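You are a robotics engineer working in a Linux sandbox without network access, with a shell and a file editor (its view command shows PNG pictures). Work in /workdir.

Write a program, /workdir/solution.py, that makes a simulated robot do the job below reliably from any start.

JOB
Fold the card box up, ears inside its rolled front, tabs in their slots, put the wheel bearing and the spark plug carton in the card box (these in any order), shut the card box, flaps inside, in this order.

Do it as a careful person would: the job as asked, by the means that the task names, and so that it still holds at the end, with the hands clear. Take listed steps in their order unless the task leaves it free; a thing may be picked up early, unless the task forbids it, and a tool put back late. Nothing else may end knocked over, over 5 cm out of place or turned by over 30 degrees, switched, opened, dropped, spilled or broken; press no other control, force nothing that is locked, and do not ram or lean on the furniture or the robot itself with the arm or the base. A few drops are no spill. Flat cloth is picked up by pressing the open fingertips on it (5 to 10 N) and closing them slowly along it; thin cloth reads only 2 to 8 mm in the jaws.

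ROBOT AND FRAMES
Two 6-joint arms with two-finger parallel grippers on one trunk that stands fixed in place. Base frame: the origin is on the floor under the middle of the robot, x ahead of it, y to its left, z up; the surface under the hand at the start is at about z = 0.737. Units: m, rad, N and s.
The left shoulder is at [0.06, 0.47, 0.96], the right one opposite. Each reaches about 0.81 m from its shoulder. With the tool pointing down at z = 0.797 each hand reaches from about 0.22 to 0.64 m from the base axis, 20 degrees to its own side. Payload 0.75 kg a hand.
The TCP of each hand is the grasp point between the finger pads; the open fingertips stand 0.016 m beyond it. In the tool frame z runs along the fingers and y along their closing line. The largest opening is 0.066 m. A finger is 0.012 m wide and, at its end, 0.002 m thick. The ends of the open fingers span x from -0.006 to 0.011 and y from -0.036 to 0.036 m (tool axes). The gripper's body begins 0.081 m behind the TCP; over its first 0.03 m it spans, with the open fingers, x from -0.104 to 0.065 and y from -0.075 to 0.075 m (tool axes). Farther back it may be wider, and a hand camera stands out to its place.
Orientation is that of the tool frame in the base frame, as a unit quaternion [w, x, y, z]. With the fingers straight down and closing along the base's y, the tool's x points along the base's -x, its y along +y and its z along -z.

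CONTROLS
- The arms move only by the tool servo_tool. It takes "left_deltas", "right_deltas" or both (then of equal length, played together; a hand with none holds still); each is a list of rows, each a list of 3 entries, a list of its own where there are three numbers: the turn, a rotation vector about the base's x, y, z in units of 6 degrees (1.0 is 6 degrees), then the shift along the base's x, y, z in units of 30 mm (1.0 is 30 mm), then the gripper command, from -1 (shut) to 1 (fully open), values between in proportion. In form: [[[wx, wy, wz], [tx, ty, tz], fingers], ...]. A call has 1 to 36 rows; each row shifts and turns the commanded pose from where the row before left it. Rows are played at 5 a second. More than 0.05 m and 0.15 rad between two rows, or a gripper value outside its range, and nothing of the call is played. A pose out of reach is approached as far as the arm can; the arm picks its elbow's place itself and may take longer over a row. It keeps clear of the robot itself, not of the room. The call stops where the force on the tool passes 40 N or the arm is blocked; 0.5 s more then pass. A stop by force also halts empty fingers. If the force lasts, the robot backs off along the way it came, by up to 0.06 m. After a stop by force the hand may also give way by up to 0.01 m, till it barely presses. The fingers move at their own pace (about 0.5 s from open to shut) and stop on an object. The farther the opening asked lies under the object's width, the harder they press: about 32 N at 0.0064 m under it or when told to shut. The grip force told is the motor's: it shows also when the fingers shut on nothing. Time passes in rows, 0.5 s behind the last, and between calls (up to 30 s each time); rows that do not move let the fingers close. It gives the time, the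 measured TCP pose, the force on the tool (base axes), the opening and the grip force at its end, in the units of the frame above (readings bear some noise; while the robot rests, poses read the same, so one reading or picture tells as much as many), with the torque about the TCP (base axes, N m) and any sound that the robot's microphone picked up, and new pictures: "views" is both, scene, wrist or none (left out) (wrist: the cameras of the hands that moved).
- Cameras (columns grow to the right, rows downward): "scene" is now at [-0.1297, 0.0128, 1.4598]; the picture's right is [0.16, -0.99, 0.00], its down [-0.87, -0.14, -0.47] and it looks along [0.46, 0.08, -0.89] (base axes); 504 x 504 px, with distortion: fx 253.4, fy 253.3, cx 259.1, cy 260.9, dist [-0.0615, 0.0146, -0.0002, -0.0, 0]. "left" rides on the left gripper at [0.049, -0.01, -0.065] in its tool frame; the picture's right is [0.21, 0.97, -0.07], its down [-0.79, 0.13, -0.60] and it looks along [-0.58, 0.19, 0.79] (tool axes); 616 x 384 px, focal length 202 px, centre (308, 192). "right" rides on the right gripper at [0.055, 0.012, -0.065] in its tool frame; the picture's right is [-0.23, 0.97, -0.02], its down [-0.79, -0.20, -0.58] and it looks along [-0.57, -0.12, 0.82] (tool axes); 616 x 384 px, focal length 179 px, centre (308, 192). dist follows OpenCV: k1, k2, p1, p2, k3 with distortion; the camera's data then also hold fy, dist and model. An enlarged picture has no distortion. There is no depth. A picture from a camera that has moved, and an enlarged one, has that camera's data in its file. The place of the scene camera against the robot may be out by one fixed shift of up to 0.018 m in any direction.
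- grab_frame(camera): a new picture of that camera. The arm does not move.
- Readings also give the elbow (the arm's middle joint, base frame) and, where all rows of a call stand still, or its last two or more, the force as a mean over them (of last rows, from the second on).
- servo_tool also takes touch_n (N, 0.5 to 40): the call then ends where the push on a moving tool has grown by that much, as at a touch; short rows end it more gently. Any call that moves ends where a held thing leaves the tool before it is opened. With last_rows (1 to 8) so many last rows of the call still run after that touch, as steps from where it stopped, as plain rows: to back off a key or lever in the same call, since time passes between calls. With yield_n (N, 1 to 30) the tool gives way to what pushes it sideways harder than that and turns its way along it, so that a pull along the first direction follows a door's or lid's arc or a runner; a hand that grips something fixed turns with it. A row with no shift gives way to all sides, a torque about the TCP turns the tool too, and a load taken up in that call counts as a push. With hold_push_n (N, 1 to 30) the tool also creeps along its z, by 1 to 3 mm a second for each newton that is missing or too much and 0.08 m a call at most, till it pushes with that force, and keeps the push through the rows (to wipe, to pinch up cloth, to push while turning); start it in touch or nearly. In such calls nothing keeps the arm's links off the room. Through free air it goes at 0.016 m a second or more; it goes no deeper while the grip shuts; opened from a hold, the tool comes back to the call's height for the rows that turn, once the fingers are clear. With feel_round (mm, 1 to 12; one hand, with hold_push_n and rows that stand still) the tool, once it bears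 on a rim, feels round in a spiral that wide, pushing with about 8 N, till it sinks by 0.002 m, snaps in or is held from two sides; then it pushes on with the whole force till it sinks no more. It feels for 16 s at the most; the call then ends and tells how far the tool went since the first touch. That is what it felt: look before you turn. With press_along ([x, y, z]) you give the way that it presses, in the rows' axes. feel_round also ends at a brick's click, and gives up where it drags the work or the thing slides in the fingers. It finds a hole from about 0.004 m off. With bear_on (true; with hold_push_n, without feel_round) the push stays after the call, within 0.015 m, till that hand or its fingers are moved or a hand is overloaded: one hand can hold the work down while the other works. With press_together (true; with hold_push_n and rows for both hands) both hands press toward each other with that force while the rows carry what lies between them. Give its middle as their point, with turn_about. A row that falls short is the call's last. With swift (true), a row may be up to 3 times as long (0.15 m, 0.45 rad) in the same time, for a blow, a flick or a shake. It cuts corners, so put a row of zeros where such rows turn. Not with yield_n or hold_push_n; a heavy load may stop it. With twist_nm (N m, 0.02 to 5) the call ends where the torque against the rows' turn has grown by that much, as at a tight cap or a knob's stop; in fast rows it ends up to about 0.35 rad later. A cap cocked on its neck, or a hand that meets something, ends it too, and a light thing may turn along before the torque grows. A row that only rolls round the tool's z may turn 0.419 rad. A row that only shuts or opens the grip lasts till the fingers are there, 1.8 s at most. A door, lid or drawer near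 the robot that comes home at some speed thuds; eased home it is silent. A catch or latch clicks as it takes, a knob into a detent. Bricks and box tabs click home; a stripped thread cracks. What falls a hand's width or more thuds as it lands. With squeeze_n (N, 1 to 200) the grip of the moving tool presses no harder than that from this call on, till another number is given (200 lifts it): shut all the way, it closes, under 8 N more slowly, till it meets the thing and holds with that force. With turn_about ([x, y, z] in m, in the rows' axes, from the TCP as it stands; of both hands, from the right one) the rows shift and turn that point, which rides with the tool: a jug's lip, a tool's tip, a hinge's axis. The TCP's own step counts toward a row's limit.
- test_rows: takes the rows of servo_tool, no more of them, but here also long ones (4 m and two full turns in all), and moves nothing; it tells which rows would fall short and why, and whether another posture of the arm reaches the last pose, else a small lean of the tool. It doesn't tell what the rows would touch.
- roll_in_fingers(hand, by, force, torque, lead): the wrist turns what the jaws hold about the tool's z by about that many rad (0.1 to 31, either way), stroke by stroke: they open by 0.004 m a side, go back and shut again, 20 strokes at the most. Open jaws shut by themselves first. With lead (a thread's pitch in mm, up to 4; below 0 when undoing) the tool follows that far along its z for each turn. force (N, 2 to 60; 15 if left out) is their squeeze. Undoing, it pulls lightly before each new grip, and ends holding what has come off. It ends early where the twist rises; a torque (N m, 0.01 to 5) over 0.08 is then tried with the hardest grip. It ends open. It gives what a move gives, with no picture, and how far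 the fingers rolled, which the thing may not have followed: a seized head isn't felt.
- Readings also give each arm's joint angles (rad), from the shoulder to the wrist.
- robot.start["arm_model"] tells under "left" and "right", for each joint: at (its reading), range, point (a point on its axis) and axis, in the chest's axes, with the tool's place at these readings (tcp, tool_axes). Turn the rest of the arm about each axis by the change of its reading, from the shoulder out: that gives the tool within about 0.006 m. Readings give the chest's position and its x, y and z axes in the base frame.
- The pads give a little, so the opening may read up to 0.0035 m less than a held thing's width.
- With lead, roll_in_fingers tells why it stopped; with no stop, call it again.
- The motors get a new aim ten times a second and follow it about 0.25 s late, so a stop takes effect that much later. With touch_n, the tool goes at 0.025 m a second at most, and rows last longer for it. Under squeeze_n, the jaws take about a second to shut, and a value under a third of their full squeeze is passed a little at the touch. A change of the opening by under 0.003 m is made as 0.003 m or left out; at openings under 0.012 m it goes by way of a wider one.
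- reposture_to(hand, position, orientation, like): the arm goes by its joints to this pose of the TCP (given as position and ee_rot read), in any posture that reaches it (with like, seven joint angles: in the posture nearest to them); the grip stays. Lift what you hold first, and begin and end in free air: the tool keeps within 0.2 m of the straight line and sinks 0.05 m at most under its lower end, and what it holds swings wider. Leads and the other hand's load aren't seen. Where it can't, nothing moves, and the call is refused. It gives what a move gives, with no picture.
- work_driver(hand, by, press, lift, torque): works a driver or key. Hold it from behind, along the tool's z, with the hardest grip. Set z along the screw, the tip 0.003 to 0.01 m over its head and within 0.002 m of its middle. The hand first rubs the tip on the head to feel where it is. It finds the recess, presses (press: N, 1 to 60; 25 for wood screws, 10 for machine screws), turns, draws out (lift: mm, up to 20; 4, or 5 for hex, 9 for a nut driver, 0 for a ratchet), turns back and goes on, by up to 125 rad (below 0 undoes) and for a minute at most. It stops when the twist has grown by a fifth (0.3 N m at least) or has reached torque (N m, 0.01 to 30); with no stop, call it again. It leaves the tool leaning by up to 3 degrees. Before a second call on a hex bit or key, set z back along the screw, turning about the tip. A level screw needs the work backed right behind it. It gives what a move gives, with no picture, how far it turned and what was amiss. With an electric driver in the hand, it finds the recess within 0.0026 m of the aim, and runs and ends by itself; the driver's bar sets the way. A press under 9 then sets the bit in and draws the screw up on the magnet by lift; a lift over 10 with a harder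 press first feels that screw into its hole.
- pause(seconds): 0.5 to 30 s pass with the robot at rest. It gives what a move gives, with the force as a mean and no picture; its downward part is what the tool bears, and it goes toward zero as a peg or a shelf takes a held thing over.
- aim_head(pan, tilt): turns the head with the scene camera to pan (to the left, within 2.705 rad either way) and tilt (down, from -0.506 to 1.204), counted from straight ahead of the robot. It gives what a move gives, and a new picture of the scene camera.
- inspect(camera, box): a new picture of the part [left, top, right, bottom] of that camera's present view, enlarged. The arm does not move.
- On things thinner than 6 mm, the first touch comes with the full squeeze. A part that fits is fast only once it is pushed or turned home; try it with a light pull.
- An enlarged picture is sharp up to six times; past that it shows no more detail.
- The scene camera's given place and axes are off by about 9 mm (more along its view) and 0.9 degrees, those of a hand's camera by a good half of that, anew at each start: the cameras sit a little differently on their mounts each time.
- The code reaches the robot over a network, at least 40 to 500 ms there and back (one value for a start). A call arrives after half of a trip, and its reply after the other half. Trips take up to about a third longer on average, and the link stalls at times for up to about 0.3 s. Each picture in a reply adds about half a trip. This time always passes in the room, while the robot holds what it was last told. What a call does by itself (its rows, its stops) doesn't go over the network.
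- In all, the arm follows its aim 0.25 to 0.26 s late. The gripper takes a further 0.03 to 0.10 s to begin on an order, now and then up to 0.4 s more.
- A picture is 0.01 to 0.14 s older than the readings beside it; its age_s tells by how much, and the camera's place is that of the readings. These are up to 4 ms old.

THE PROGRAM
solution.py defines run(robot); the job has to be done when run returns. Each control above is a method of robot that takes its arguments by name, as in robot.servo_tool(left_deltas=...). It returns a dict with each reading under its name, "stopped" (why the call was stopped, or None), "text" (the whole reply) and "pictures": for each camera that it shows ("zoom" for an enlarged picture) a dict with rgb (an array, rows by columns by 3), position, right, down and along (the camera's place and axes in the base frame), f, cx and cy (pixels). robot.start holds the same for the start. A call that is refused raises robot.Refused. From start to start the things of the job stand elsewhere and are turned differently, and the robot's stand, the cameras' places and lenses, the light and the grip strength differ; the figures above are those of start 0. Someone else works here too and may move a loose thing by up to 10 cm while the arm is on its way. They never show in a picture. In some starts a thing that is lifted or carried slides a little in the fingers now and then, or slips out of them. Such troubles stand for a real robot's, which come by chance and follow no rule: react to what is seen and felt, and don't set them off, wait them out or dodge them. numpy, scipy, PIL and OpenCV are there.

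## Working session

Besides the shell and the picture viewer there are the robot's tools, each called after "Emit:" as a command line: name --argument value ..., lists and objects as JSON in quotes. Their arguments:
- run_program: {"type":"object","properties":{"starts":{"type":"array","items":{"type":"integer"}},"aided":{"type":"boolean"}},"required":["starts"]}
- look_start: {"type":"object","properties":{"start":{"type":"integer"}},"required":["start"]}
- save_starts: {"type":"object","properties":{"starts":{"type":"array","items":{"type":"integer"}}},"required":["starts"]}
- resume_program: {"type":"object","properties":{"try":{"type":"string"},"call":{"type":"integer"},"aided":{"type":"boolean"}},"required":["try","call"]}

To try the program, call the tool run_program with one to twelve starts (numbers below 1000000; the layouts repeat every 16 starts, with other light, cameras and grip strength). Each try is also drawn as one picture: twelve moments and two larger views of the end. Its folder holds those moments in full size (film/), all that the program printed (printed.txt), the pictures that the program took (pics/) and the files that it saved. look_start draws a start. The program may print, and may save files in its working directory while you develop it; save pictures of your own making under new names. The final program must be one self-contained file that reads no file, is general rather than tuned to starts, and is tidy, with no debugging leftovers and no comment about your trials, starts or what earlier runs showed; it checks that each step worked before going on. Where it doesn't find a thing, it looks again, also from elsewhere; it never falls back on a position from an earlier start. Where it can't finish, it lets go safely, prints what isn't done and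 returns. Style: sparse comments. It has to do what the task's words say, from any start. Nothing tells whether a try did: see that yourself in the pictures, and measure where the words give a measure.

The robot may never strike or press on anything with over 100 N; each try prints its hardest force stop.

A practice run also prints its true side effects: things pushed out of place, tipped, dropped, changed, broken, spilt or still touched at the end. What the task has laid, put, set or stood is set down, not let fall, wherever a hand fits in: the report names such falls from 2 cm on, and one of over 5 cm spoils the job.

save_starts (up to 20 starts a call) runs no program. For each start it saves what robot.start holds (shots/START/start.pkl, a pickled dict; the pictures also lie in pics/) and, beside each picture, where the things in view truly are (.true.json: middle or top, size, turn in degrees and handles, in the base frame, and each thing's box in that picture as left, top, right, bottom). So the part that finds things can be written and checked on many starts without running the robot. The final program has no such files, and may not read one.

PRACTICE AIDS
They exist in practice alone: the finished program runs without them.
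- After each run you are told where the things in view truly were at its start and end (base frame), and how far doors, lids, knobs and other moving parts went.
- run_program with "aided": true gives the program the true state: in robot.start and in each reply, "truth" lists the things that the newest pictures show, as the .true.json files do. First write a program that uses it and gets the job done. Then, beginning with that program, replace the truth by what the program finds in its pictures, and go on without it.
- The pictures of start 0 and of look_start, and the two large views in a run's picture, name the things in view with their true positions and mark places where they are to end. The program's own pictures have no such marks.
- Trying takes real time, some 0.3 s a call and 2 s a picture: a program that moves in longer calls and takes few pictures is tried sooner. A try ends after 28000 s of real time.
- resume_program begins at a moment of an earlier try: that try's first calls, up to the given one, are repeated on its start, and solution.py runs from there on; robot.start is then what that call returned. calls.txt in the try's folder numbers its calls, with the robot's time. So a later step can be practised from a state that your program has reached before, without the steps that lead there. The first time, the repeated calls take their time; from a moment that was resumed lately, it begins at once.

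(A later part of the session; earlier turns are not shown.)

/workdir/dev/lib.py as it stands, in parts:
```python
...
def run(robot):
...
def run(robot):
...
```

```bash
cd /workdir && sed -n 1380,1750p solution.py
```

```text
            self.grip(arm, min(target.width + 14, FULL_OPENING), squeeze_n=200)
            self.retire(arm)
            self.regain()
        raise Failed(f"the {name} could not be moved")


# ---------------------------------------------------------------- the job

# Where the box is within easy reach of both hands, for the work on its front and on its lid.
FRONT_WORK, LID_WORK = (392, 74, -4), (390, -12, 0)
SEATS = {"bearing": (-22, 0), "carton": (40, 4)}
ROLLED = {"front": 89.5, "top": 81.0, "inner": 98.5, ("side", 1): 90.0, ("side", -1): 90.0,
          ("front ear", 1): 89.6, ("front ear", -1): 89.6}
SHUT = {"back": 88.0, "lid": 92.0, "flap": 87.0}


class Job(Packer):
    rolled = False

    def work_place(self, x, y, yaw):
        return Place((x, y, self.place.origin[2]), yaw)

    def expect(self, angles):
        self.angles.update(angles)
        self.loose.update(angles)

    def take_front(self):
        if not self.right.carrying:
            self.take(self.right, self.lengthways(self.right, 0, 16), vec(0, -68.5, 14))

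    def slide(self, target):
        if self.angles["side", 1] < 60:
            return self.drag(target)
        arm = self.right if self.rolled else self.left
        self.free_hands()
        if self.rolled:
            self.take_front()
        else:
            self.take(arm, self.sideways(arm, 1, 0, 15), vec(83, 30, 20))
        self.shift(arm, target)
        self.let_go(arm)

    def settle(self, tolerance=16):
        """Brings the box back to the work place if it is not there."""
        target = self.work_place(*(LID_WORK if self.rolled else FRONT_WORK))
        for _ in range(6):
            if self.place.off(target) < tolerance:
                return
            try:
                self.slide(target)
            except Failed as trouble:
                print(f"Sliding the box again: {trouble}.")
                self.free_hands()
            self.regain()
        raise Failed("the box does not stay within reach")

    def bend(self, name, least, move, *arms, choices=None):
        """Repeats a move until a crease keeps the least angle; the arms stand by while that is measured."""
        completed = 0
        for _ in range(5):
            before = self.angles[name]
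            if before >= least:
                return
            self.settle()
            try:
                move(completed)
                self.stand_by(*arms)
                completed += 1
            except Failed as trouble:
                print(f"Bending a crease again: {trouble}.")
                self.free_hands()
            self.regain(choices or [{name: angle} for angle in np.arange(before - 4, least + 35, 4)])
        if self.angles[name] < least:
            raise Failed("a crease does not stay bent")

    def clear_spot(self, name, item):
        """A free spot within easy reach for a thing, or None if it may stay where it is."""
        work, level = self.work_place(*FRONT_WORK), self.place.origin[2]
        lane = [(x, y, 0) for x in (-35, 0, 35) for y in range(-250, -170, 10)]
        swept = [box_points(self.place, self.angles)] if self.rolled else \
            [place.world(RIM) for place in self.place.toward(work, 10)] + [work.world(lane)]
        taken = cKDTree(np.vstack(swept + [other.rim() for other in self.items.values() if other is not item])[:, :2])

        def fits(thing, room, reach):
            return taken.query(thing.rim()[:, :2])[0].min() > room and not self.in_box(thing) \
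                and np.linalg.norm((thing.foot - self.right.shoulder)[:2]) < reach

        if not self.rolled and fits(item, 14, 750):
            return None
        xs, ys = np.arange(200, 640, 2.0), np.arange(-340, 0, 2.0)
        top = cv2.GaussianBlur(self.zoom(vec(410, -170, level), 260).from_above(xs, ys, level).astype(np.float32), (0, 0), 1.5)
        clutter = np.maximum(np.hypot(*np.gradient(top, axis=(0, 1))).max(2) - 2, 0)

        def cost(thing):
            area = np.vstack([thing.foot + (thing.rim() - thing.foot) * s for s in (0.4, 0.8, 1.1, 1.4, 1.7)])
            return map_coordinates(clutter, ((area[:, :2] - (xs[0], ys[0])) / 2).T, order=1, mode="nearest").mean() \
                + np.linalg.norm(thing.foot - item.foot) / 150

        spots = [item.moved(vec(x, y, level), 15) for x in range(290, 560, 10) for y in range(-230, -90, 10)]
        spots = [spot for spot in spots if fits(spot, 24, 570)]
        if not spots:
            raise Failed(f"there is no room for the {name}")
        return min(spots, key=cost)

    def find_blank(self):
        for arm in self.arms:
            self.reposture(arm, self.parking(arm))
        for pan in (0.15, 0.35, -0.05):
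            self.aim_head(pan)
            self.place = spot_blank(self.zoom(vec(400, 100, NOMINAL_BENCH), 400), NOMINAL_BENCH)
            if self.place and self.survey(SURVEY[::2]):
                return
        self.place = None
        raise Failed("the flat box is not in sight")

    def make_room(self):
        for name in SPOTTERS:
            self.find(name)
        for name in SPOTTERS:
            self.bring(name, self.clear_spot)

    def prepare(self):
        self.find_blank()
        self.make_room()

    def position(self):
        for _ in range(3):
            self.settle(6)
            for arm in self.arms:
                self.retire(arm)
            if self.survey(SURVEY):
                return self.stand_by(*self.arms)
            self.regain()
        raise Failed("the hand cameras do not agree on the box")

    def sides(self):
        left, right = self.arms

        def tip(again):
            self.hold(right, -95, -20, 0)
            self.take(left, self.sideways(left, 1, 0, 15), vec(84, 30, 24))
            self.tip(left, vec(-81.5, 0, 1.5), -32 * Y)
            self.let_go(left)

        def fold(again):
            self.hold(right, -30 * side, -50, 40)
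            self.fold(left, self.sideways(left, side, 10, 6 + 6 * side), ("side", side), 40 * Y, 48.2, 149 + 2 * again, 8)
            self.expect({("side", side): 88, ("front ear", side): -15, ("back ear", side): -15})

        for side, loosen in ((1, lambda again: self.pry()), (-1, tip)):
            self.bend(("side", side), 7, loosen, left, right)
            self.bend(("side", side), 80, fold, left, right)

    def front_ears(self):
        left, right = self.arms

        def fold(again):
            self.hold(left, 29 * side, 50, 60, slide=12 * side)
            self.fold_ear(right, side, 151 + 2 * again, 7)
            self.expect({("front ear", side): 90})

        for side in (1, -1):
            self.bend(("front ear", side), 80, fold, right, left)

    def front(self):
        left, right = self.arms

        def tip(again):
            self.hold(right, 0, -131, 0)
            self.take(left, self.sideways(left, 1, 0, 38), vec(-84, 35, 26))
            self.tip(left, vec(0, -115, 1.5), 52 * X)
            self.let_go(left)
            self.expect({"front": 1, "top": 10, "inner": 5})

        def fold(again):
            self.hold(left, 25, 45, 50)
            self.fold(right, self.lengthways(right, 20), "front", 0, 99, 88, 0)
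            self.expect({"front": 38})

        self.bend("top", 6, tip, right, left)
        self.bend("front", 28, fold, right)
        self.roll_front()
        self.seat_tabs()
        self.stand_by(right, left)
        self.angles.update(ROLLED)
        self.loose -= set(ROLLED)
        self.regain([{name: ROLLED[name] * share for name in ("front", "top", "inner")} for share in np.linspace(0.4, 1, 7)])
        if self.clicks < 2 or self.angles["front"] < 80:
            raise Failed("the tabs are not in their slots")
        self.angles.update(ROLLED)
        self.loose -= set(ROLLED)
        self.rolled = True

    def back_ears(self):
        def fold(again):
            if not self.right.carrying:
                self.take_front()
                self.press(self.right, (0, 0, -12))
                self.look()
            self.fold_ear(self.left, side, 157 + 2 * again, 7)
            self.expect({("back ear", side): 93})

        for side in (-1, 1):
            self.bend(("back ear", side), 83, fold, self.left)
        self.press(self.right, (0, 0, 0))

    def lid_flaps(self):
        left, right = self.arms

        def tip_wing(again):
            self.take_front()
            self.hold(left, side * 90, 200, 0, force=18)
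            self.tip(right, vec(side * 81, 0, 1), side * 33 * Y)
            self.let_go(right)

        def tip_flap(again):
            self.hold(left, 0, 266, 0)
            self.take(right, self.sideways(right, 1, 0, 40), vec(-81.5, -22, 26))
            self.tip(right, vec(0, 245, 1.5), -34 * X)
            self.let_go(right)

        def hold_lid():
            if not right.push.any():
                self.hold(right, 0, 140, 60, lean=39, skew=9, force=18)

        def fold_wing(again):
            axes = self.sideways(left, side, 10, 8 + 6 * side) @ about_z(180)
            hold_lid()
            self.hover(left, axes, (90 * side, 250))
            self.fold(left, axes, ("wing", side), 214 * Y, 40.3, 162 + 2 * again, 7)
            self.hover(left, axes, (40 * side, 300))
            self.expect({("wing", side): 94})

        def fold_flap(again):
            hold_lid()
            self.fold(left, self.lengthways(left, 15), "flap", 0, 39.7, 103 + 5 * again, 2)
            self.expect({"flap": 58})

        for side in (-1, 1):
            self.bend(("wing", side), 9, tip_wing, left)
        self.bend("flap", 9, tip_flap, left, right)
        for side in (-1, 1):
            self.bend(("wing", side), 85, fold_wing)
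        self.bend("flap", 47, fold_flap, left)
        self.stand_by(right)

    def lid_up(self):
        right = self.right

        def hold_bottom():
            if not right.push.any():
                self.hold(right, 0, -8, 50, lean=24, roll=180, force=18)

        def lift(again):
            hold_bottom()
            self.lift_lid()
            self.expect({"back": 13, "lid": 0})

        def push(again):
            hold_bottom()
            self.push_lid_up()
            self.expect({"back": 46, "lid": 15})

        self.regain()
        self.bend("back", 7, lift)
        self.bend("back", 35, push, right)

    def fold_up(self):
        self.prepare()
        self.position()
        self.sides()
        self.front_ears()
        self.front()
        self.back_ears()
        self.lid_flaps()
        self.lid_up()

    def seat(self, name, item):
        """Where a thing is to go next on its way into the box, or None once it lies there."""
        seat = item.moved(self.place.world((*SEATS[name], CARD)), 90 + self.place.yaw)
        rim = self.place.local(item.rim())
        if np.all((rim[:, :2] > (-68, -52)) & (rim[:, :2] < (14 if name == "bearing" else 68, 64))):
            return None
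        if self.in_box(item) or self.plan_grasp(name, seat)[0] < 8:
            return seat
        return self.clear_spot(name, item)

    def pack(self):
        self.settle(30)
        self.retire(self.right)
        self.regain()
        for name in SEATS:
            self.find(name)
        for name in (*SEATS, "bearing"):
            self.bring(name, self.seat)

    def shut(self):
        def close(again):
            self.lower_lid()
            self.expect({"back": 90, "lid": 61})
            self.look()
            for angle in (105, 110, 116):
                self.tuck_flap(angle)
                self.expect(SHUT)
                self.look([SHUT] + [{"back": 88, "lid": lid, "flap": 54} for lid in (70, 74, 78, 82)])
                if self.angles["flap"] > 75:
                    break
            self.leave_lid()

        ajar = [{"back": back, "lid": lid, "flap": 62} for back in range(40, 91, 10) for lid in range(10, 81, 7)]
        self.bend("lid", 86, close, *self.arms, choices=[SHUT] + ajar)


def run(robot):
    job = Job(robot)
    steps = {"folding the box": job.fold_up, "packing it": job.pack, "shutting it": job.shut}
    try:
        for name in list(steps):
            steps[name]()
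            del steps[name]
        print("The box is folded, packed and shut.")
    except (Failed, robot.Refused) as trouble:
        print(f"Not done: {', '.join(steps)} ({trouble}).")
    if job.place:
        with suppress(Failed, robot.Refused):
            job.withdraw()
```

Emit:
run_program --starts '[18,19,20,21,22,23]'

```text
start 18: the program ran to its end; ended at 1232 s after 544 calls; force stops 0; side effects: none; picture: runs/061_start18/film.png
truly, at the start (base frame, m): card box middle [0.493, 0.07, 0.746], turned -16.0 degrees; wheel bearing middle [0.31, -0.064, 0.754], turned -93.0 degrees; card box inside top [0.494, 0.072, 0.747], turned -16.0 degrees; spark plug carton middle [0.575, -0.124, 0.755], turned 33.0 degrees; card box inner wall middle [0.452, -0.074, 0.746], turned to 0.0 degrees (shut 90.0, open 0.0); card box left front ear middle [0.365, 0.006, 0.746], turned to -0.0 degrees (shut 90.0, open 0.0); card box wall top middle [0.46, -0.048, 0.746], turned to -0.0 degrees (shut 90.0, open 0.0); card box front wall middle [0.467, -0.022, 0.746], turned to -0.0 degrees (shut 90.0, open 0.0); card box left side middle [0.392, 0.1, 0.746], turned to -0.0 degrees (shut 90.0, open 0.0); blue fuse middle [0.477, -0.379, 0.77], turned -57.0 degrees; green fuse middle [0.524, -0.349, 0.77], turned -57.0 degrees; card box right front ear middle [0.568, -0.052, 0.746], turned to -0.0 degrees (shut 90.0, open 0.0); card box left back ear middle [0.418, 0.191, 0.746], turned to 0.0 degrees (shut 90.0, open 0.0); orange fuse middle [0.571, -0.318, 0.77], turned -57.0 degrees; red fuse middle [0.5, -0.415, 0.77], turned -57.0 degrees; yellow fuse middle [0.547, -0.384, 0.77], turned -57.0 degrees
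truly, at the end (base frame, m): card box middle [0.379, -0.009, 0.746], turned 2.0 degrees; card box inside top [0.379, -0.007, 0.747], turned 2.0 degrees; spark plug carton middle [0.417, -0.002, 0.758], turned 92.0 degrees; blue fuse middle [0.477, -0.379, 0.77], turned -57.0 degrees; red fuse middle [0.5, -0.415, 0.77], turned -57.0 degrees; green fuse middle [0.524, -0.349, 0.77], turned -57.0 degrees; yellow fuse middle [0.547, -0.384, 0.77], turned -57.0 degrees; orange fuse middle [0.571, -0.318, 0.77], turned -57.0 degrees; card box wall top middle [0.381, -0.077, 0.795], turned to 81.0 degrees (shut 90.0, open 0.0); fuse rack middle [0.559, -0.351, 0.755], turned -57.0 degrees; card box front wall middle [0.381, -0.081, 0.77], turned to 89.5 degrees (shut 90.0, open 0.0); brown fuse middle [0.594, -0.354, 0.77], turned -57.0 degrees; card box inner wall middle [0.381, -0.073, 0.771], turned to 98.1 degrees (shut 90.0, open 0.0); card box lid flap middle [0.381, -0.069, 0.774], turned to 86.9 degrees (shut 90.0, open 0.0); polishing arbor middle [0.488, 0.673, 0.784], turned -96.0 degrees; yellow fuse middle [0.618, -0.288, 0.77], turned -57.0 degrees
truly, parts that move: card box inner wall turns from 90 (shut) to 0 (open) degrees: 0 at the start, 0 to 108.3 on the way, 98.1 at the end; card box left front ear turns from 90 (shut) to 0 (open) degrees: -0 at the start, -27.9 to 150.6 on the way, 89.6 at the end; card box wall top turns from 90 (shut) to 0 (open) degrees: -0 at the start, -0.2 to 97.9 on the way, 81 at the end; card box front wall turns from 90 (shut) to 0 (open) degrees: -0 at the start, -0 to 90.5 on the way, 89.5 at the end; card box left side turns from 90 (shut) to 0 (open) degrees: -0 at the start, -0 to 146.7 on the way, 90 at the end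; card box right front ear turns from 90 (shut) to 0 (open) degrees: -0 at the start, -24 to 151.3 on the way, 89.6 at the end; card box left back ear turns from 90 (shut) to 0 (open) degrees: 0 at the start, -27.9 to 158.5 on the way, 89.4 at the end; card box left lid wing turns from 90 (shut) to 0 (open) degrees: 0 at the start, 0 to 156.3 on the way, 92.6 at the end
Moving the carton again: the carton is not in the jaws.
The box is folded, packed and shut.

start 19: the program ran to its end; ended at 1248 s after 565 calls; force stops 2, the hardest at 40 N; side effects: none; picture: runs/061_start19/film.png
truly, at the start (base frame, m): card box middle [0.43, 0.061, 0.737], turned 35.0 degrees; wheel bearing middle [0.267, -0.143, 0.745], turned -92.0 degrees; card box inside top [0.429, 0.062, 0.739], turned 35.0 degrees; spark plug carton middle [0.519, -0.165, 0.748], turned -10.0 degrees; card box back wall middle [0.375, 0.139, 0.737], turned to -0.0 degrees (shut 90.0, open 0.0); card box lid middle [0.323, 0.213, 0.737], turned to -0.0 degrees (shut 90.0, open 0.0); card box left lid wing middle [0.243, 0.16, 0.737], turned to 0.0 degrees (shut 90.0, open 0.0); card box left back ear middle [0.289, 0.078, 0.737], turned to 0.0 degrees (shut 90.0, open 0.0); card box right lid wing middle [0.399, 0.27, 0.737], turned to 0.0 degrees (shut 90.0, open 0.0); card box lid flap middle [0.273, 0.283, 0.737], turned to 0.0 degrees (shut 90.0, open 0.0); card box right back ear middle [0.461, 0.199, 0.737], turned to 0.0 degrees (shut 90.0, open 0.0); card box left side middle [0.344, 0.0, 0.737], turned to -0.0 degrees (shut 90.0, open 0.0); card box right side middle [0.516, 0.122, 0.737], turned to -0.0 degrees (shut 90.0, open 0.0); card box left front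 ear middle [0.4, -0.08, 0.737], turned to -0.0 degrees (shut 90.0, open 0.0); card box front wall middle [0.485, -0.018, 0.737], turned to -0.0 degrees (shut 90.0, open 0.0); card box wall top middle [0.501, -0.04, 0.737], turned to -0.0 degrees (shut 90.0, open 0.0)
truly, at the end (base frame, m): card box middle [0.385, -0.017, 0.737], turned -1.0 degrees; card box inside top [0.385, -0.015, 0.739], turned -1.0 degrees; spark plug carton middle [0.42, -0.012, 0.751], turned 89.0 degrees; blue fuse middle [0.45, -0.426, 0.761], turned -58.0 degrees; green fuse middle [0.496, -0.397, 0.761], turned -58.0 degrees; polishing arbor middle [0.301, 0.635, 0.779], turned -86.0 degrees; steel flange middle [0.458, 0.61, 0.773], turned -86.0 degrees; felt wheel middle [0.39, 0.642, 0.771], turned -86.0 degrees; red fuse middle [0.472, -0.461, 0.761], turned -58.0 degrees; yellow fuse middle [0.519, -0.432, 0.761], turned -58.0 degrees; arbor holder middle [0.394, 0.642, 0.755], turned -86.0 degrees; orange fuse middle [0.543, -0.367, 0.761], turned -58.0 degrees; fuse rack middle [0.531, -0.4, 0.746], turned -58.0 degrees; brown fuse middle [0.565, -0.402, 0.761], turned -58.0 degrees; card box wall top middle [0.383, -0.085, 0.786], turned to 81.3 degrees (shut 90.0, open 0.0); steel flange middle [0.452, 0.684, 0.773], turned -86.0 degrees
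truly, parts that move: card box back wall turns from 90 (shut) to 0 (open) degrees: -0 at the start, -1.5 to 90.6 on the way, 87.5 at the end; card box lid turns from 90 (shut) to 0 (open) degrees: -0 at the start, -0.5 to 94 on the way, 94 at the end; card box left lid wing turns from 90 (shut) to 0 (open) degrees: 0 at the start, 0 to 160.4 on the way, 95.1 at the end; card box left back ear turns from 90 (shut) to 0 (open) degrees: 0 at the start, -40 to 156.8 on the way, 89.4 at the end; card box right lid wing turns from 90 (shut) to 0 (open) degrees: 0 at the start, 0 to 164.8 on the way, 97.2 at the end; card box lid flap turns from 90 (shut) to 0 (open) degrees: 0 at the start, 0 to 104.4 on the way, 85.7 at the end; card box right back ear turns from 90 (shut) to 0 (open) degrees: 0 at the start, -28.6 to 159.2 on the way, 89.4 at the end; card box left side turns from 90 (shut) to 0 (open) degrees: -0 at the start, -0 to 149.4 on the way, 89.8 at the end
Bending a crease again: stopped in row 12 (left hand): the force on the tool passed its limit at 40 N (the readings are from after the stop); the commanded pose is now the measured one.
Bending a crease again: stopped in row 15 (left hand): the force on the tool passed its limit at 40 N (the readings are from after the stop); the commanded pose is now the measured one.
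Moving the bearing again: the bearing is not in the jaws.
The box is folded, packed and shut.

start 20: the program ran to its end; ended at 1162 s after 560 calls; force stops 0; side effects: none; picture: runs/061_start20/film.png
truly, at the start (base frame, m): card box middle [0.429, 0.053, 0.75], turned 9.0 degrees; wheel bearing middle [0.288, -0.159, 0.758], turned -100.0 degrees; card box inside top [0.429, 0.055, 0.752], turned 9.0 degrees; spark plug carton middle [0.452, -0.195, 0.759], turned -25.0 degrees; card box left back ear middle [0.31, 0.13, 0.75], turned to 0.0 degrees (shut 90.0, open 0.0); card box back wall middle [0.414, 0.148, 0.75], turned to -0.0 degrees (shut 90.0, open 0.0); card box left side middle [0.325, 0.036, 0.75], turned to -0.0 degrees (shut 90.0, open 0.0); card box left lid wing middle [0.305, 0.225, 0.75], turned to 0.0 degrees (shut 90.0, open 0.0); card box lid middle [0.399, 0.237, 0.75], turned to -0.0 degrees (shut 90.0, open 0.0); card box right back ear middle [0.518, 0.164, 0.75], turned to 0.0 degrees (shut 90.0, open 0.0); card box left front ear middle [0.341, -0.06, 0.75], turned to -0.0 degrees (shut 90.0, open 0.0); card box lid flap middle [0.385, 0.322, 0.75], turned to 0.0 degrees (shut 90.0, open 0.0); card box right lid wing middle [0.492, 0.256, 0.75], turned to 0.0 degrees (shut 90.0, open 0.0); card box front wall middle [0.444, -0.041, 0.75], turned to -0.0 degrees (shut 90.0, open 0.0); card box right side middle [0.533, 0.07, 0.75], turned to -0.0 degrees (shut 90.0, open 0.0); card box wall top middle [0.449, -0.068, 0.75], turned to -0.0 degrees (shut 90.0, open 0.0)
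truly, at the end (base frame, m): card box middle [0.395, -0.016, 0.75], turned -4.0 degrees; card box inside top [0.395, -0.014, 0.752], turned -4.0 degrees; spark plug carton middle [0.435, -0.015, 0.762], turned 84.0 degrees; blue fuse middle [0.473, -0.405, 0.777], turned -82.0 degrees; red fuse middle [0.48, -0.451, 0.777], turned -82.0 degrees; polishing arbor middle [0.458, 0.588, 0.792], turned -91.0 degrees; green fuse middle [0.533, -0.396, 0.777], turned -82.0 degrees; yellow fuse middle [0.54, -0.442, 0.777], turned -82.0 degrees; felt wheel middle [0.546, 0.586, 0.784], turned -91.0 degrees; card box wall top middle [0.389, -0.084, 0.799], turned to 81.4 degrees (shut 90.0, open 0.0); orange fuse middle [0.594, -0.387, 0.777], turned -82.0 degrees; fuse rack middle [0.567, -0.414, 0.76], turned -82.0 degrees; card box front wall middle [0.389, -0.087, 0.774], turned to 89.5 degrees (shut 90.0, open 0.0); arbor holder middle [0.55, 0.586, 0.768], turned -91.0 degrees; card box inner wall middle [0.39, -0.08, 0.776], turned to 97.7 degrees (shut 90.0, open 0.0); card box lid flap middle [0.39, -0.076, 0.774], turned to 85.4 degrees (shut 90.0, open 0.0)
truly, parts that move: card box left back ear turns from 90 (shut) to 0 (open) degrees: 0 at the start, -24.2 to 158 on the way, 89.5 at the end; card box back wall turns from 90 (shut) to 0 (open) degrees: -0 at the start, -1.4 to 90.7 on the way, 87.5 at the end; card box left side turns from 90 (shut) to 0 (open) degrees: -0 at the start, -0 to 144.8 on the way, 90.4 at the end; card box left lid wing turns from 90 (shut) to 0 (open) degrees: 0 at the start, 0 to 160.3 on the way, 95.2 at the end; card box lid turns from 90 (shut) to 0 (open) degrees: -0 at the start, -0.6 to 94.4 on the way, 94.4 at the end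; card box right back ear turns from 90 (shut) to 0 (open) degrees: 0 at the start, -27.9 to 160 on the way, 89.5 at the end; card box left front ear turns from 90 (shut) to 0 (open) degrees: -0 at the start, -24.2 to 151.5 on the way, 89.6 at the end; card box lid flap turns from 90 (shut) to 0 (open) degrees: 0 at the start, 0 to 109.3 on the way, 85.4 at the end
The box is folded, packed and shut.

start 21: the program ran to its end; ended at 1273 s after 548 calls; force stops 0; side effects: none; picture: runs/061_start21/film.png
truly, at the start (base frame, m): card box middle [0.428, 0.062, 0.747], turned 28.0 degrees; wheel bearing middle [0.309, -0.174, 0.754], turned 20.0 degrees; card box inside top [0.428, 0.063, 0.748], turned 28.0 degrees; spark plug carton middle [0.507, -0.183, 0.757], turned -19.0 degrees; card box left back ear middle [0.29, 0.095, 0.747], turned to 0.0 degrees (shut 90.0, open 0.0); card box back wall middle [0.383, 0.146, 0.747], turned to -0.0 degrees (shut 90.0, open 0.0); card box left lid wing middle [0.255, 0.182, 0.747], turned to 0.0 degrees (shut 90.0, open 0.0); card box lid middle [0.34, 0.225, 0.747], turned to -0.0 degrees (shut 90.0, open 0.0); card box left side middle [0.336, 0.011, 0.747], turned to -0.0 degrees (shut 90.0, open 0.0); card box left front ear middle [0.382, -0.074, 0.747], turned to -0.0 degrees (shut 90.0, open 0.0); card box right back ear middle [0.476, 0.195, 0.747], turned to 0.0 degrees (shut 90.0, open 0.0); card box lid flap middle [0.299, 0.301, 0.747], turned to 0.0 degrees (shut 90.0, open 0.0); card box right lid wing middle [0.422, 0.273, 0.747], turned to 0.0 degrees (shut 90.0, open 0.0); card box right side middle [0.521, 0.112, 0.747], turned to -0.0 degrees (shut 90.0, open 0.0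); card box front wall middle [0.474, -0.023, 0.747], turned to -0.0 degrees (shut 90.0, open 0.0); card box inner wall middle [0.5, -0.07, 0.747], turned to 0.0 degrees (shut 90.0, open 0.0)
truly, at the end (base frame, m): card box middle [0.384, -0.011, 0.747], turned 3.0 degrees; card box inside top [0.384, -0.009, 0.748], turned 3.0 degrees; spark plug carton middle [0.423, -0.005, 0.76], turned 93.0 degrees; polishing arbor middle [0.388, 0.611, 0.785], turned -88.0 degrees; felt wheel middle [0.469, 0.614, 0.778], turned -88.0 degrees; arbor holder middle [0.473, 0.614, 0.763], turned -88.0 degrees; steel flange middle [0.531, 0.583, 0.779], turned -88.0 degrees; red fuse middle [0.569, -0.371, 0.771], turned -113.0 degrees; card box wall top middle [0.388, -0.079, 0.796], turned to 80.5 degrees (shut 90.0, open 0.0); blue fuse middle [0.586, -0.331, 0.771], turned -113.0 degrees; card box front wall middle [0.388, -0.083, 0.771], turned to 89.5 degrees (shut 90.0, open 0.0); card box inner wall middle [0.387, -0.076, 0.772], turned to 98.5 degrees (shut 90.0, open 0.0); card box lid flap middle [0.387, -0.071, 0.774], turned to 86.6 degrees (shut 90.0, open 0.0); yellow fuse middle [0.621, -0.393, 0.771], turned -113.0 degrees; knurled nut middle [0.575, 0.618, 0.777], turned -88.0 degrees; green fuse middle [0.637, -0.354, 0.771], turned -113.0 degrees
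truly, parts that move: card box left back ear turns from 90 (shut) to 0 (open) degrees: 0 at the start, -34.7 to 159.9 on the way, 89.4 at the end; card box back wall turns from 90 (shut) to 0 (open) degrees: -0 at the start, -1.3 to 90.7 on the way, 87.4 at the end; card box left lid wing turns from 90 (shut) to 0 (open) degrees: 0 at the start, 0 to 160.2 on the way, 95.1 at the end; card box lid turns from 90 (shut) to 0 (open) degrees: -0 at the start, -0.3 to 93 on the way, 93 at the end; card box left side turns from 90 (shut) to 0 (open) degrees: -0 at the start, -0 to 148.2 on the way, 90 at the end; card box left front ear turns from 90 (shut) to 0 (open) degrees: -0 at the start, -34.7 to 151.7 on the way, 89.6 at the end; card box right back ear turns from 90 (shut) to 0 (open) degrees: 0 at the start, -22 to 161.2 on the way, 89.6 at the end; card box lid flap turns from 90 (shut) to 0 (open) degrees: 0 at the start, 0 to 101.3 on the way, 86.6 at the end
The box is folded, packed and shut.

start 22: the program ran to its end; ended at 1245 s after 524 calls; force stops 0; side effects: none; picture: runs/061_start22/film.png
truly, at the start (base frame, m): card box middle [0.383, 0.074, 0.749], turned -29.0 degrees; wheel bearing middle [0.314, -0.143, 0.757], turned 21.0 degrees; card box inside top [0.384, 0.076, 0.75], turned -29.0 degrees; spark plug carton middle [0.451, -0.157, 0.758], turned 18.0 degrees; card box inner wall middle [0.31, -0.057, 0.749], turned to 0.0 degrees (shut 90.0, open 0.0); card box wall top middle [0.323, -0.034, 0.749], turned to -0.0 degrees (shut 90.0, open 0.0); card box front wall middle [0.336, -0.01, 0.749], turned to -0.0 degrees (shut 90.0, open 0.0); card box right front ear middle [0.428, -0.062, 0.749],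 turned to -0.0 degrees (shut 90.0, open 0.0); card box left side middle [0.29, 0.125, 0.749], turned to -0.0 degrees (shut 90.0, open 0.0); card box left back ear middle [0.337, 0.208, 0.749], turned to 0.0 degrees (shut 90.0, open 0.0); card box back wall middle [0.429, 0.158, 0.749], turned to -0.0 degrees (shut 90.0, open 0.0); card box left front ear middle [0.243, 0.04, 0.749], turned to -0.0 degrees (shut 90.0, open 0.0); card box right side middle [0.475, 0.023, 0.749], turned to -0.0 degrees (shut 90.0, open 0.0); card box left lid wing middle [0.391, 0.286, 0.749], turned to 0.0 degrees (shut 90.0, open 0.0); card box lid middle [0.473, 0.237, 0.749], turned to -0.0 degrees (shut 90.0, open 0.0); card box right back ear middle [0.521, 0.106, 0.749], turned to 0.0 degrees (shut 90.0, open 0.0)
truly, at the end (base frame, m): card box middle [0.388, -0.021, 0.749], turned -4.0 degrees; card box inside top [0.389, -0.019, 0.75], turned -4.0 degrees; spark plug carton middle [0.426, -0.019, 0.761], turned 86.0 degrees; steel flange middle [0.434, 0.627, 0.785], turned -83.0 degrees; felt wheel middle [0.364, 0.656, 0.783], turned -83.0 degrees; polishing arbor middle [0.276, 0.646, 0.791], turned -83.0 degrees; red fuse middle [0.531, -0.337, 0.776], turned -92.0 degrees; blue fuse middle [0.532, -0.29, 0.776], turned -92.0 degrees; arbor holder middle [0.368, 0.657, 0.767], turned -83.0 degrees; card box wall top middle [0.384, -0.089, 0.798], turned to 81.3 degrees (shut 90.0, open 0.0); knurled nut middle [0.48, 0.67, 0.782], turned -83.0 degrees; steel flange middle [0.426, 0.701, 0.785], turned -83.0 degrees; yellow fuse middle [0.592, -0.339, 0.776], turned -92.0 degrees; card box front wall middle [0.384, -0.092, 0.773], turned to 89.5 degrees (shut 90.0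, open 0.0); green fuse middle [0.594, -0.292, 0.776], turned -92.0 degrees; card box inner wall middle [0.384, -0.085, 0.774], turned to 97.8 degrees (shut 90.0, open 0.0)
truly, parts that move: card box inner wall turns from 90 (shut) to 0 (open) degrees: 0 at the start, 0 to 109.3 on the way, 97.8 at the end; card box wall top turns from 90 (shut) to 0 (open) degrees: -0 at the start, -0.2 to 97.9 on the way, 81.3 at the end; card box front wall turns from 90 (shut) to 0 (open) degrees: -0 at the start, -0 to 90.5 on the way, 89.5 at the end; card box right front ear turns from 90 (shut) to 0 (open) degrees: -0 at the start, -27.9 to 150.8 on the way, 89.6 at the end; card box left side turns from 90 (shut) to 0 (open) degrees: -0 at the start, -0 to 147.8 on the way, 90.4 at the end; card box left back ear turns from 90 (shut) to 0 (open) degrees: 0 at the start, -33.3 to 159.1 on the way, 89.4 at the end; card box back wall turns from 90 (shut) to 0 (open) degrees: -0 at the start, -1.8 to 90.7 on the way, 87.4 at the end; card box left front ear turns from 90 (shut) to 0 (open) degrees: -0 at the start, -33.3 to 153.7 on the way, 89.6 at the end
The box is folded, packed and shut.

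start 23: the program ran to its end; ended at 1288 s after 555 calls; force stops 1, the hardest at 40 N; side effects: none; picture: runs/061_start23/film.png
truly, at the start (base frame, m): card box middle [0.38, 0.123, 0.741], turned -22.0 degrees; wheel bearing middle [0.313, -0.107, 0.749], turned -132.0 degrees; card box inside top [0.38, 0.124, 0.743], turned -22.0 degrees; spark plug carton middle [0.4, -0.128, 0.75], turned 37.0 degrees; card box lid middle [0.448, 0.296, 0.741], turned to -0.0 degrees (shut 90.0, open 0.0); card box back wall middle [0.415, 0.212, 0.741], turned to -0.0 degrees (shut 90.0, open 0.0); card box right lid wing middle [0.537, 0.264, 0.741], turned to 0.0 degrees (shut 90.0, open 0.0); card box lid flap middle [0.479, 0.376, 0.741], turned to 0.0 degrees (shut 90.0, open 0.0); card box right back ear middle [0.513, 0.173, 0.741], turned to 0.0 degrees (shut 90.0, open 0.0); card box left lid wing middle [0.361, 0.334, 0.741], turned to 0.0 degrees (shut 90.0, open 0.0); card box left back ear middle [0.316, 0.25, 0.741], turned to 0.0 degrees (shut 90.0, open 0.0); box leaflet middle [0.709, 0.258, 0.872], turned -88.0 degrees; card box right side middle [0.478, 0.084, 0.741], turned to -0.0 degrees (shut 90.0, open 0.0); card box left side middle [0.281, 0.161, 0.741], turned to -0.0 degrees (shut 90.0, open 0.0); card box inner wall middle [0.325, -0.017, 0.741], turned to 0.0 degrees (shut 90.0, open 0.0); card box wall top middle [0.334, 0.008, 0.741], turned to -0.0 degrees (shut 90.0, open 0.0)
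truly, at the end (base frame, m): card box middle [0.383, -0.016, 0.741], turned 0.0 degrees; wheel bearing middle [0.361, -0.017, 0.752], turned -118.0 degrees; card box inside top [0.383, -0.014, 0.743], turned 0.0 degrees; red fuse middle [0.471, -0.344, 0.766], turned -97.0 degrees; blue fuse middle [0.476, -0.3, 0.766], turned -97.0 degrees; yellow fuse middle [0.529, -0.351, 0.766], turned -97.0 degrees; green fuse middle [0.534, -0.307, 0.766], turned -97.0 degrees; polishing arbor middle [0.353, 0.671, 0.782], turned -88.0 degrees; felt wheel middle [0.442, 0.674, 0.775], turned -88.0 degrees; card box wall top middle [0.383, -0.085, 0.79], turned to 81.3 degrees (shut 90.0, open 0.0); steel flange middle [0.509, 0.639, 0.777], turned -88.0 degrees; fuse rack middle [0.561, -0.333, 0.751], turned -97.0 degrees; brown fuse middle [0.587, -0.359, 0.766], turned -97.0 degrees; arbor holder middle [0.446, 0.674, 0.759], turned -88.0 degrees; orange fuse middle [0.592, -0.315, 0.766], turned -97.0 degrees; card box front wall middle [0.383, -0.088, 0.765], turned to 89.5 degrees (shut 90.0, open 0.0)
truly, parts that move: card box lid turns from 90 (shut) to 0 (open) degrees: -0 at the start, -0.4 to 94.1 on the way, 94.1 at the end; card box back wall turns from 90 (shut) to 0 (open) degrees: -0 at the start, -1.6 to 90.6 on the way, 87.5 at the end; card box right lid wing turns from 90 (shut) to 0 (open) degrees: 0 at the start, 0 to 165.3 on the way, 97.9 at the end; card box lid flap turns from 90 (shut) to 0 (open) degrees: 0 at the start, 0 to 104.9 on the way, 85.6 at the end; card box right back ear turns from 90 (shut) to 0 (open) degrees: 0 at the start, -29.7 to 157.4 on the way, 89.4 at the end; card box left lid wing turns from 90 (shut) to 0 (open) degrees: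 0 at the start, 0 to 159.1 on the way, 94.2 at the end; card box left back ear turns from 90 (shut) to 0 (open) degrees: 0 at the start, -43.2 to 156.6 on the way, 89.4 at the end; card box right side turns from 90 (shut) to 0 (open) degrees: -0 at the start, -0 to 147.1 on the way, 89.8 at the end
Moving the bearing again: the bearing has moved.
Bending a crease again: stopped in row 15 (left hand): the force on the tool passed its limit at 40 N (the readings are from after the stop); the commanded pose is now the measured one.
The box is folded, packed and shut.
```

```bash
cd /workdir && cp solution.py solution_v061.py && cp -r src src_v061 && ls runs/061_start18 runs/061_start18/film && ls runs/061_start18/pics | tail -12 && cat dev/sheet.py
```

```text
runs/061_start18:
calls.txt
film
film.png
pics
printed.txt
solution.py

runs/061_start18/film:
00_0s.png
01_44s.png
02_82s.png
03_145s.png
04_203s.png
05_293s.png
06_405s.png
07_567s.png
08_740s.png
09_920s.png
10_1082s.png
11_1232s.png
572_zoom.json
572_zoom.png
573_zoom.json
573_zoom.png
577_zoom.json
577_zoom.png
580_zoom.json
580_zoom.png
590_zoom.json
590_zoom.png
597_zoom.json
597_zoom.png
#!/usr/bin/env python3
# sheet.py out cols scale files...
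import sys
from PIL import Image, ImageDraw
out,cols,sc=sys.argv[1],int(sys.argv[2]),float(sys.argv[3]);f=sys.argv[4:]
im=[Image.open(x).convert('RGB') for x in f]
im=[i.resize((int(i.width*sc),int(i.height*sc)),Image.LANCZOS) for i in im]
w=max(i.width for i in im);h=max(i.height for i in im)
W=Image.new('RGB',(w*cols,h*((len(im)+cols-1)//cols)))
for k,i in enumerate(im):
    ImageDraw.Draw(i).text((3,3),f[k].split('/')[-1][:-4],fill=(0,255,0))
    W.paste(i,((k%cols)*w,(k//cols)*h))
W.save(out)
```

View /workdir/runs/061_start19/film.png

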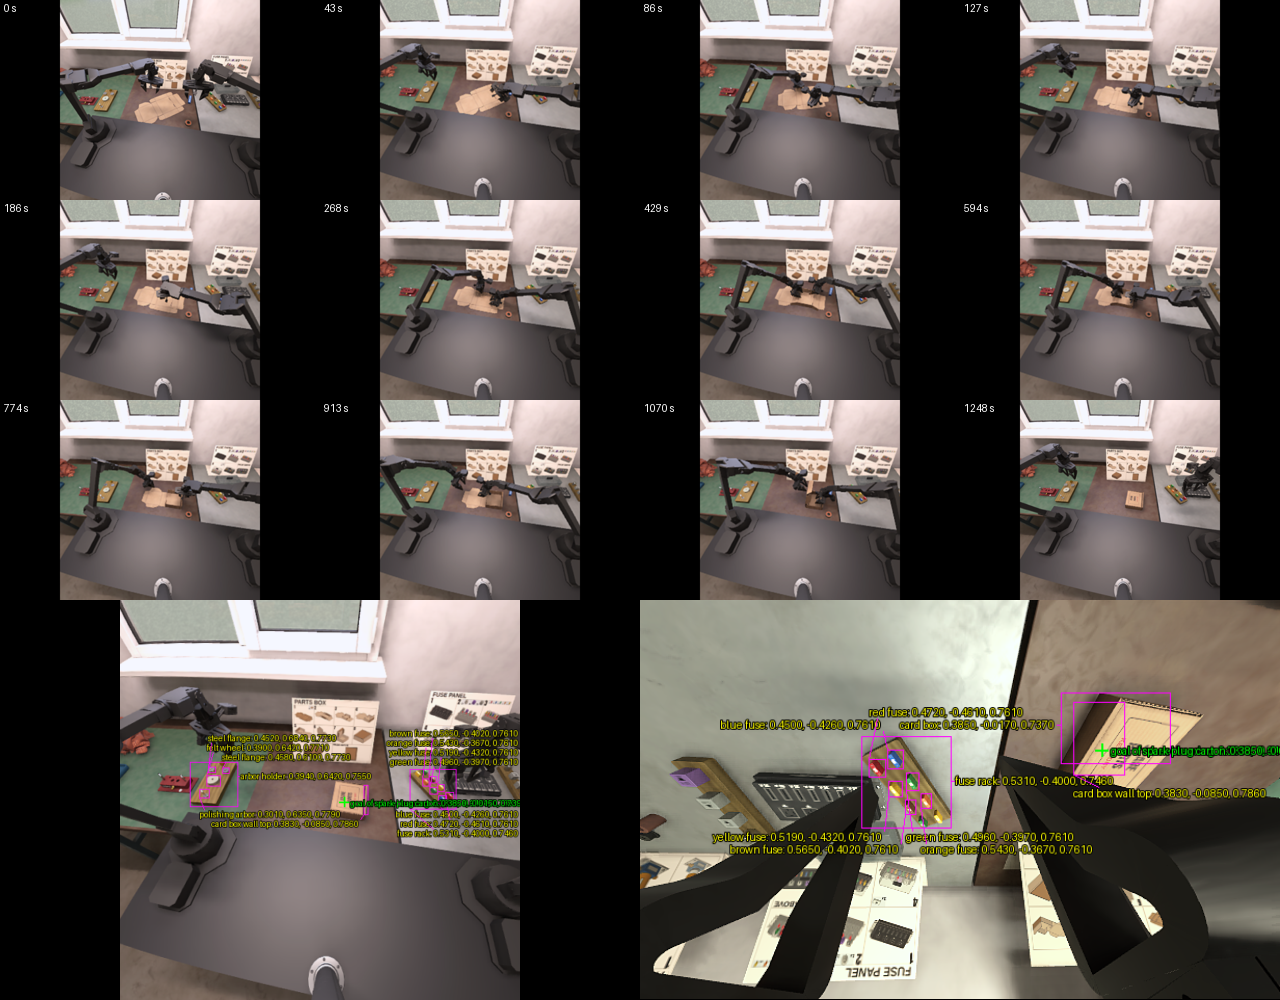

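```bash
cd /workdir && grep -n "inspect" runs/061_start18/calls.txt | tail -12; tail -3 runs/061_start18/calls.txt | cut -c1-300; grep -n "passed its limit" runs/061_start19/calls.txt runs/061_start23/calls.txt | cut -c1-300; ls runs/061_start18/pics | grep png | tail -12
```

```text
492:492 1110.1 s inspect
493:493 1110.7 s inspect
494:494 1111.1 s inspect
503:503 1130.6 s inspect
504:504 1131.2 s inspect
515:515 1157.0 s inspect
516:516 1157.5 s inspect
517:517 1157.9 s inspect
521:521 1168.3 s inspect
524:524 1177.8 s inspect
533:533 1205.4 s inspect
540:540 1219.2 s inspect
542 1225.4 s servo_tool
543 1228.7 s servo_tool
544 1232.0 s servo_tool
549_zoom.png
551_right.png
558_zoom.png
559_zoom.png
561_right.png
571_zoom.png
572_zoom.png
573_zoom.png
577_zoom.png
580_zoom.png
590_zoom.png
597_zoom.png
```

```bash
cd /workdir && cat > dev/ends.py <<'E'
#!/usr/bin/env python3
# ends.py run... : last open-box and last shut-box zoom of each start
import sys,glob
from PIL import Image, ImageDraw
ds=[d for r in sys.argv[1:] for d in sorted(glob.glob(f'/workdir/runs/{int(r):03d}_start*'),key=lambda s:int(s.split('start')[1]))]
S=250;W=Image.new('RGB',(S*6,S*2*((len(ds)+5)//6)))
for k,d in enumerate(ds):
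    z=sorted(glob.glob(d+'/pics/*_zoom.png'),key=lambda s:int(s.split('/')[-1].split('_')[0]))
    for r,f in enumerate((z[-5],z[-1])):
        i=Image.open(f).convert('RGB');w=i.width
        if r: i=i.crop((int(w*.36),int(w*.24),int(w*.88),int(w*.76)))
        i=i.resize((S,S),Image.LANCZOS);ImageDraw.Draw(i).text((3,3),d.split('/')[-1]+' '+f.split('/')[-1][:-4],fill=(0,255,0))
        W.paste(i,(k%6*S,(k//6*2+r)*S))
W.save('/workdir/v/a.png')
E
python3 dev/ends.py 61; grep -n -i "stop" runs/061_start19/calls.txt runs/061_start23/calls.txt | head
```

```text
(no output)
```

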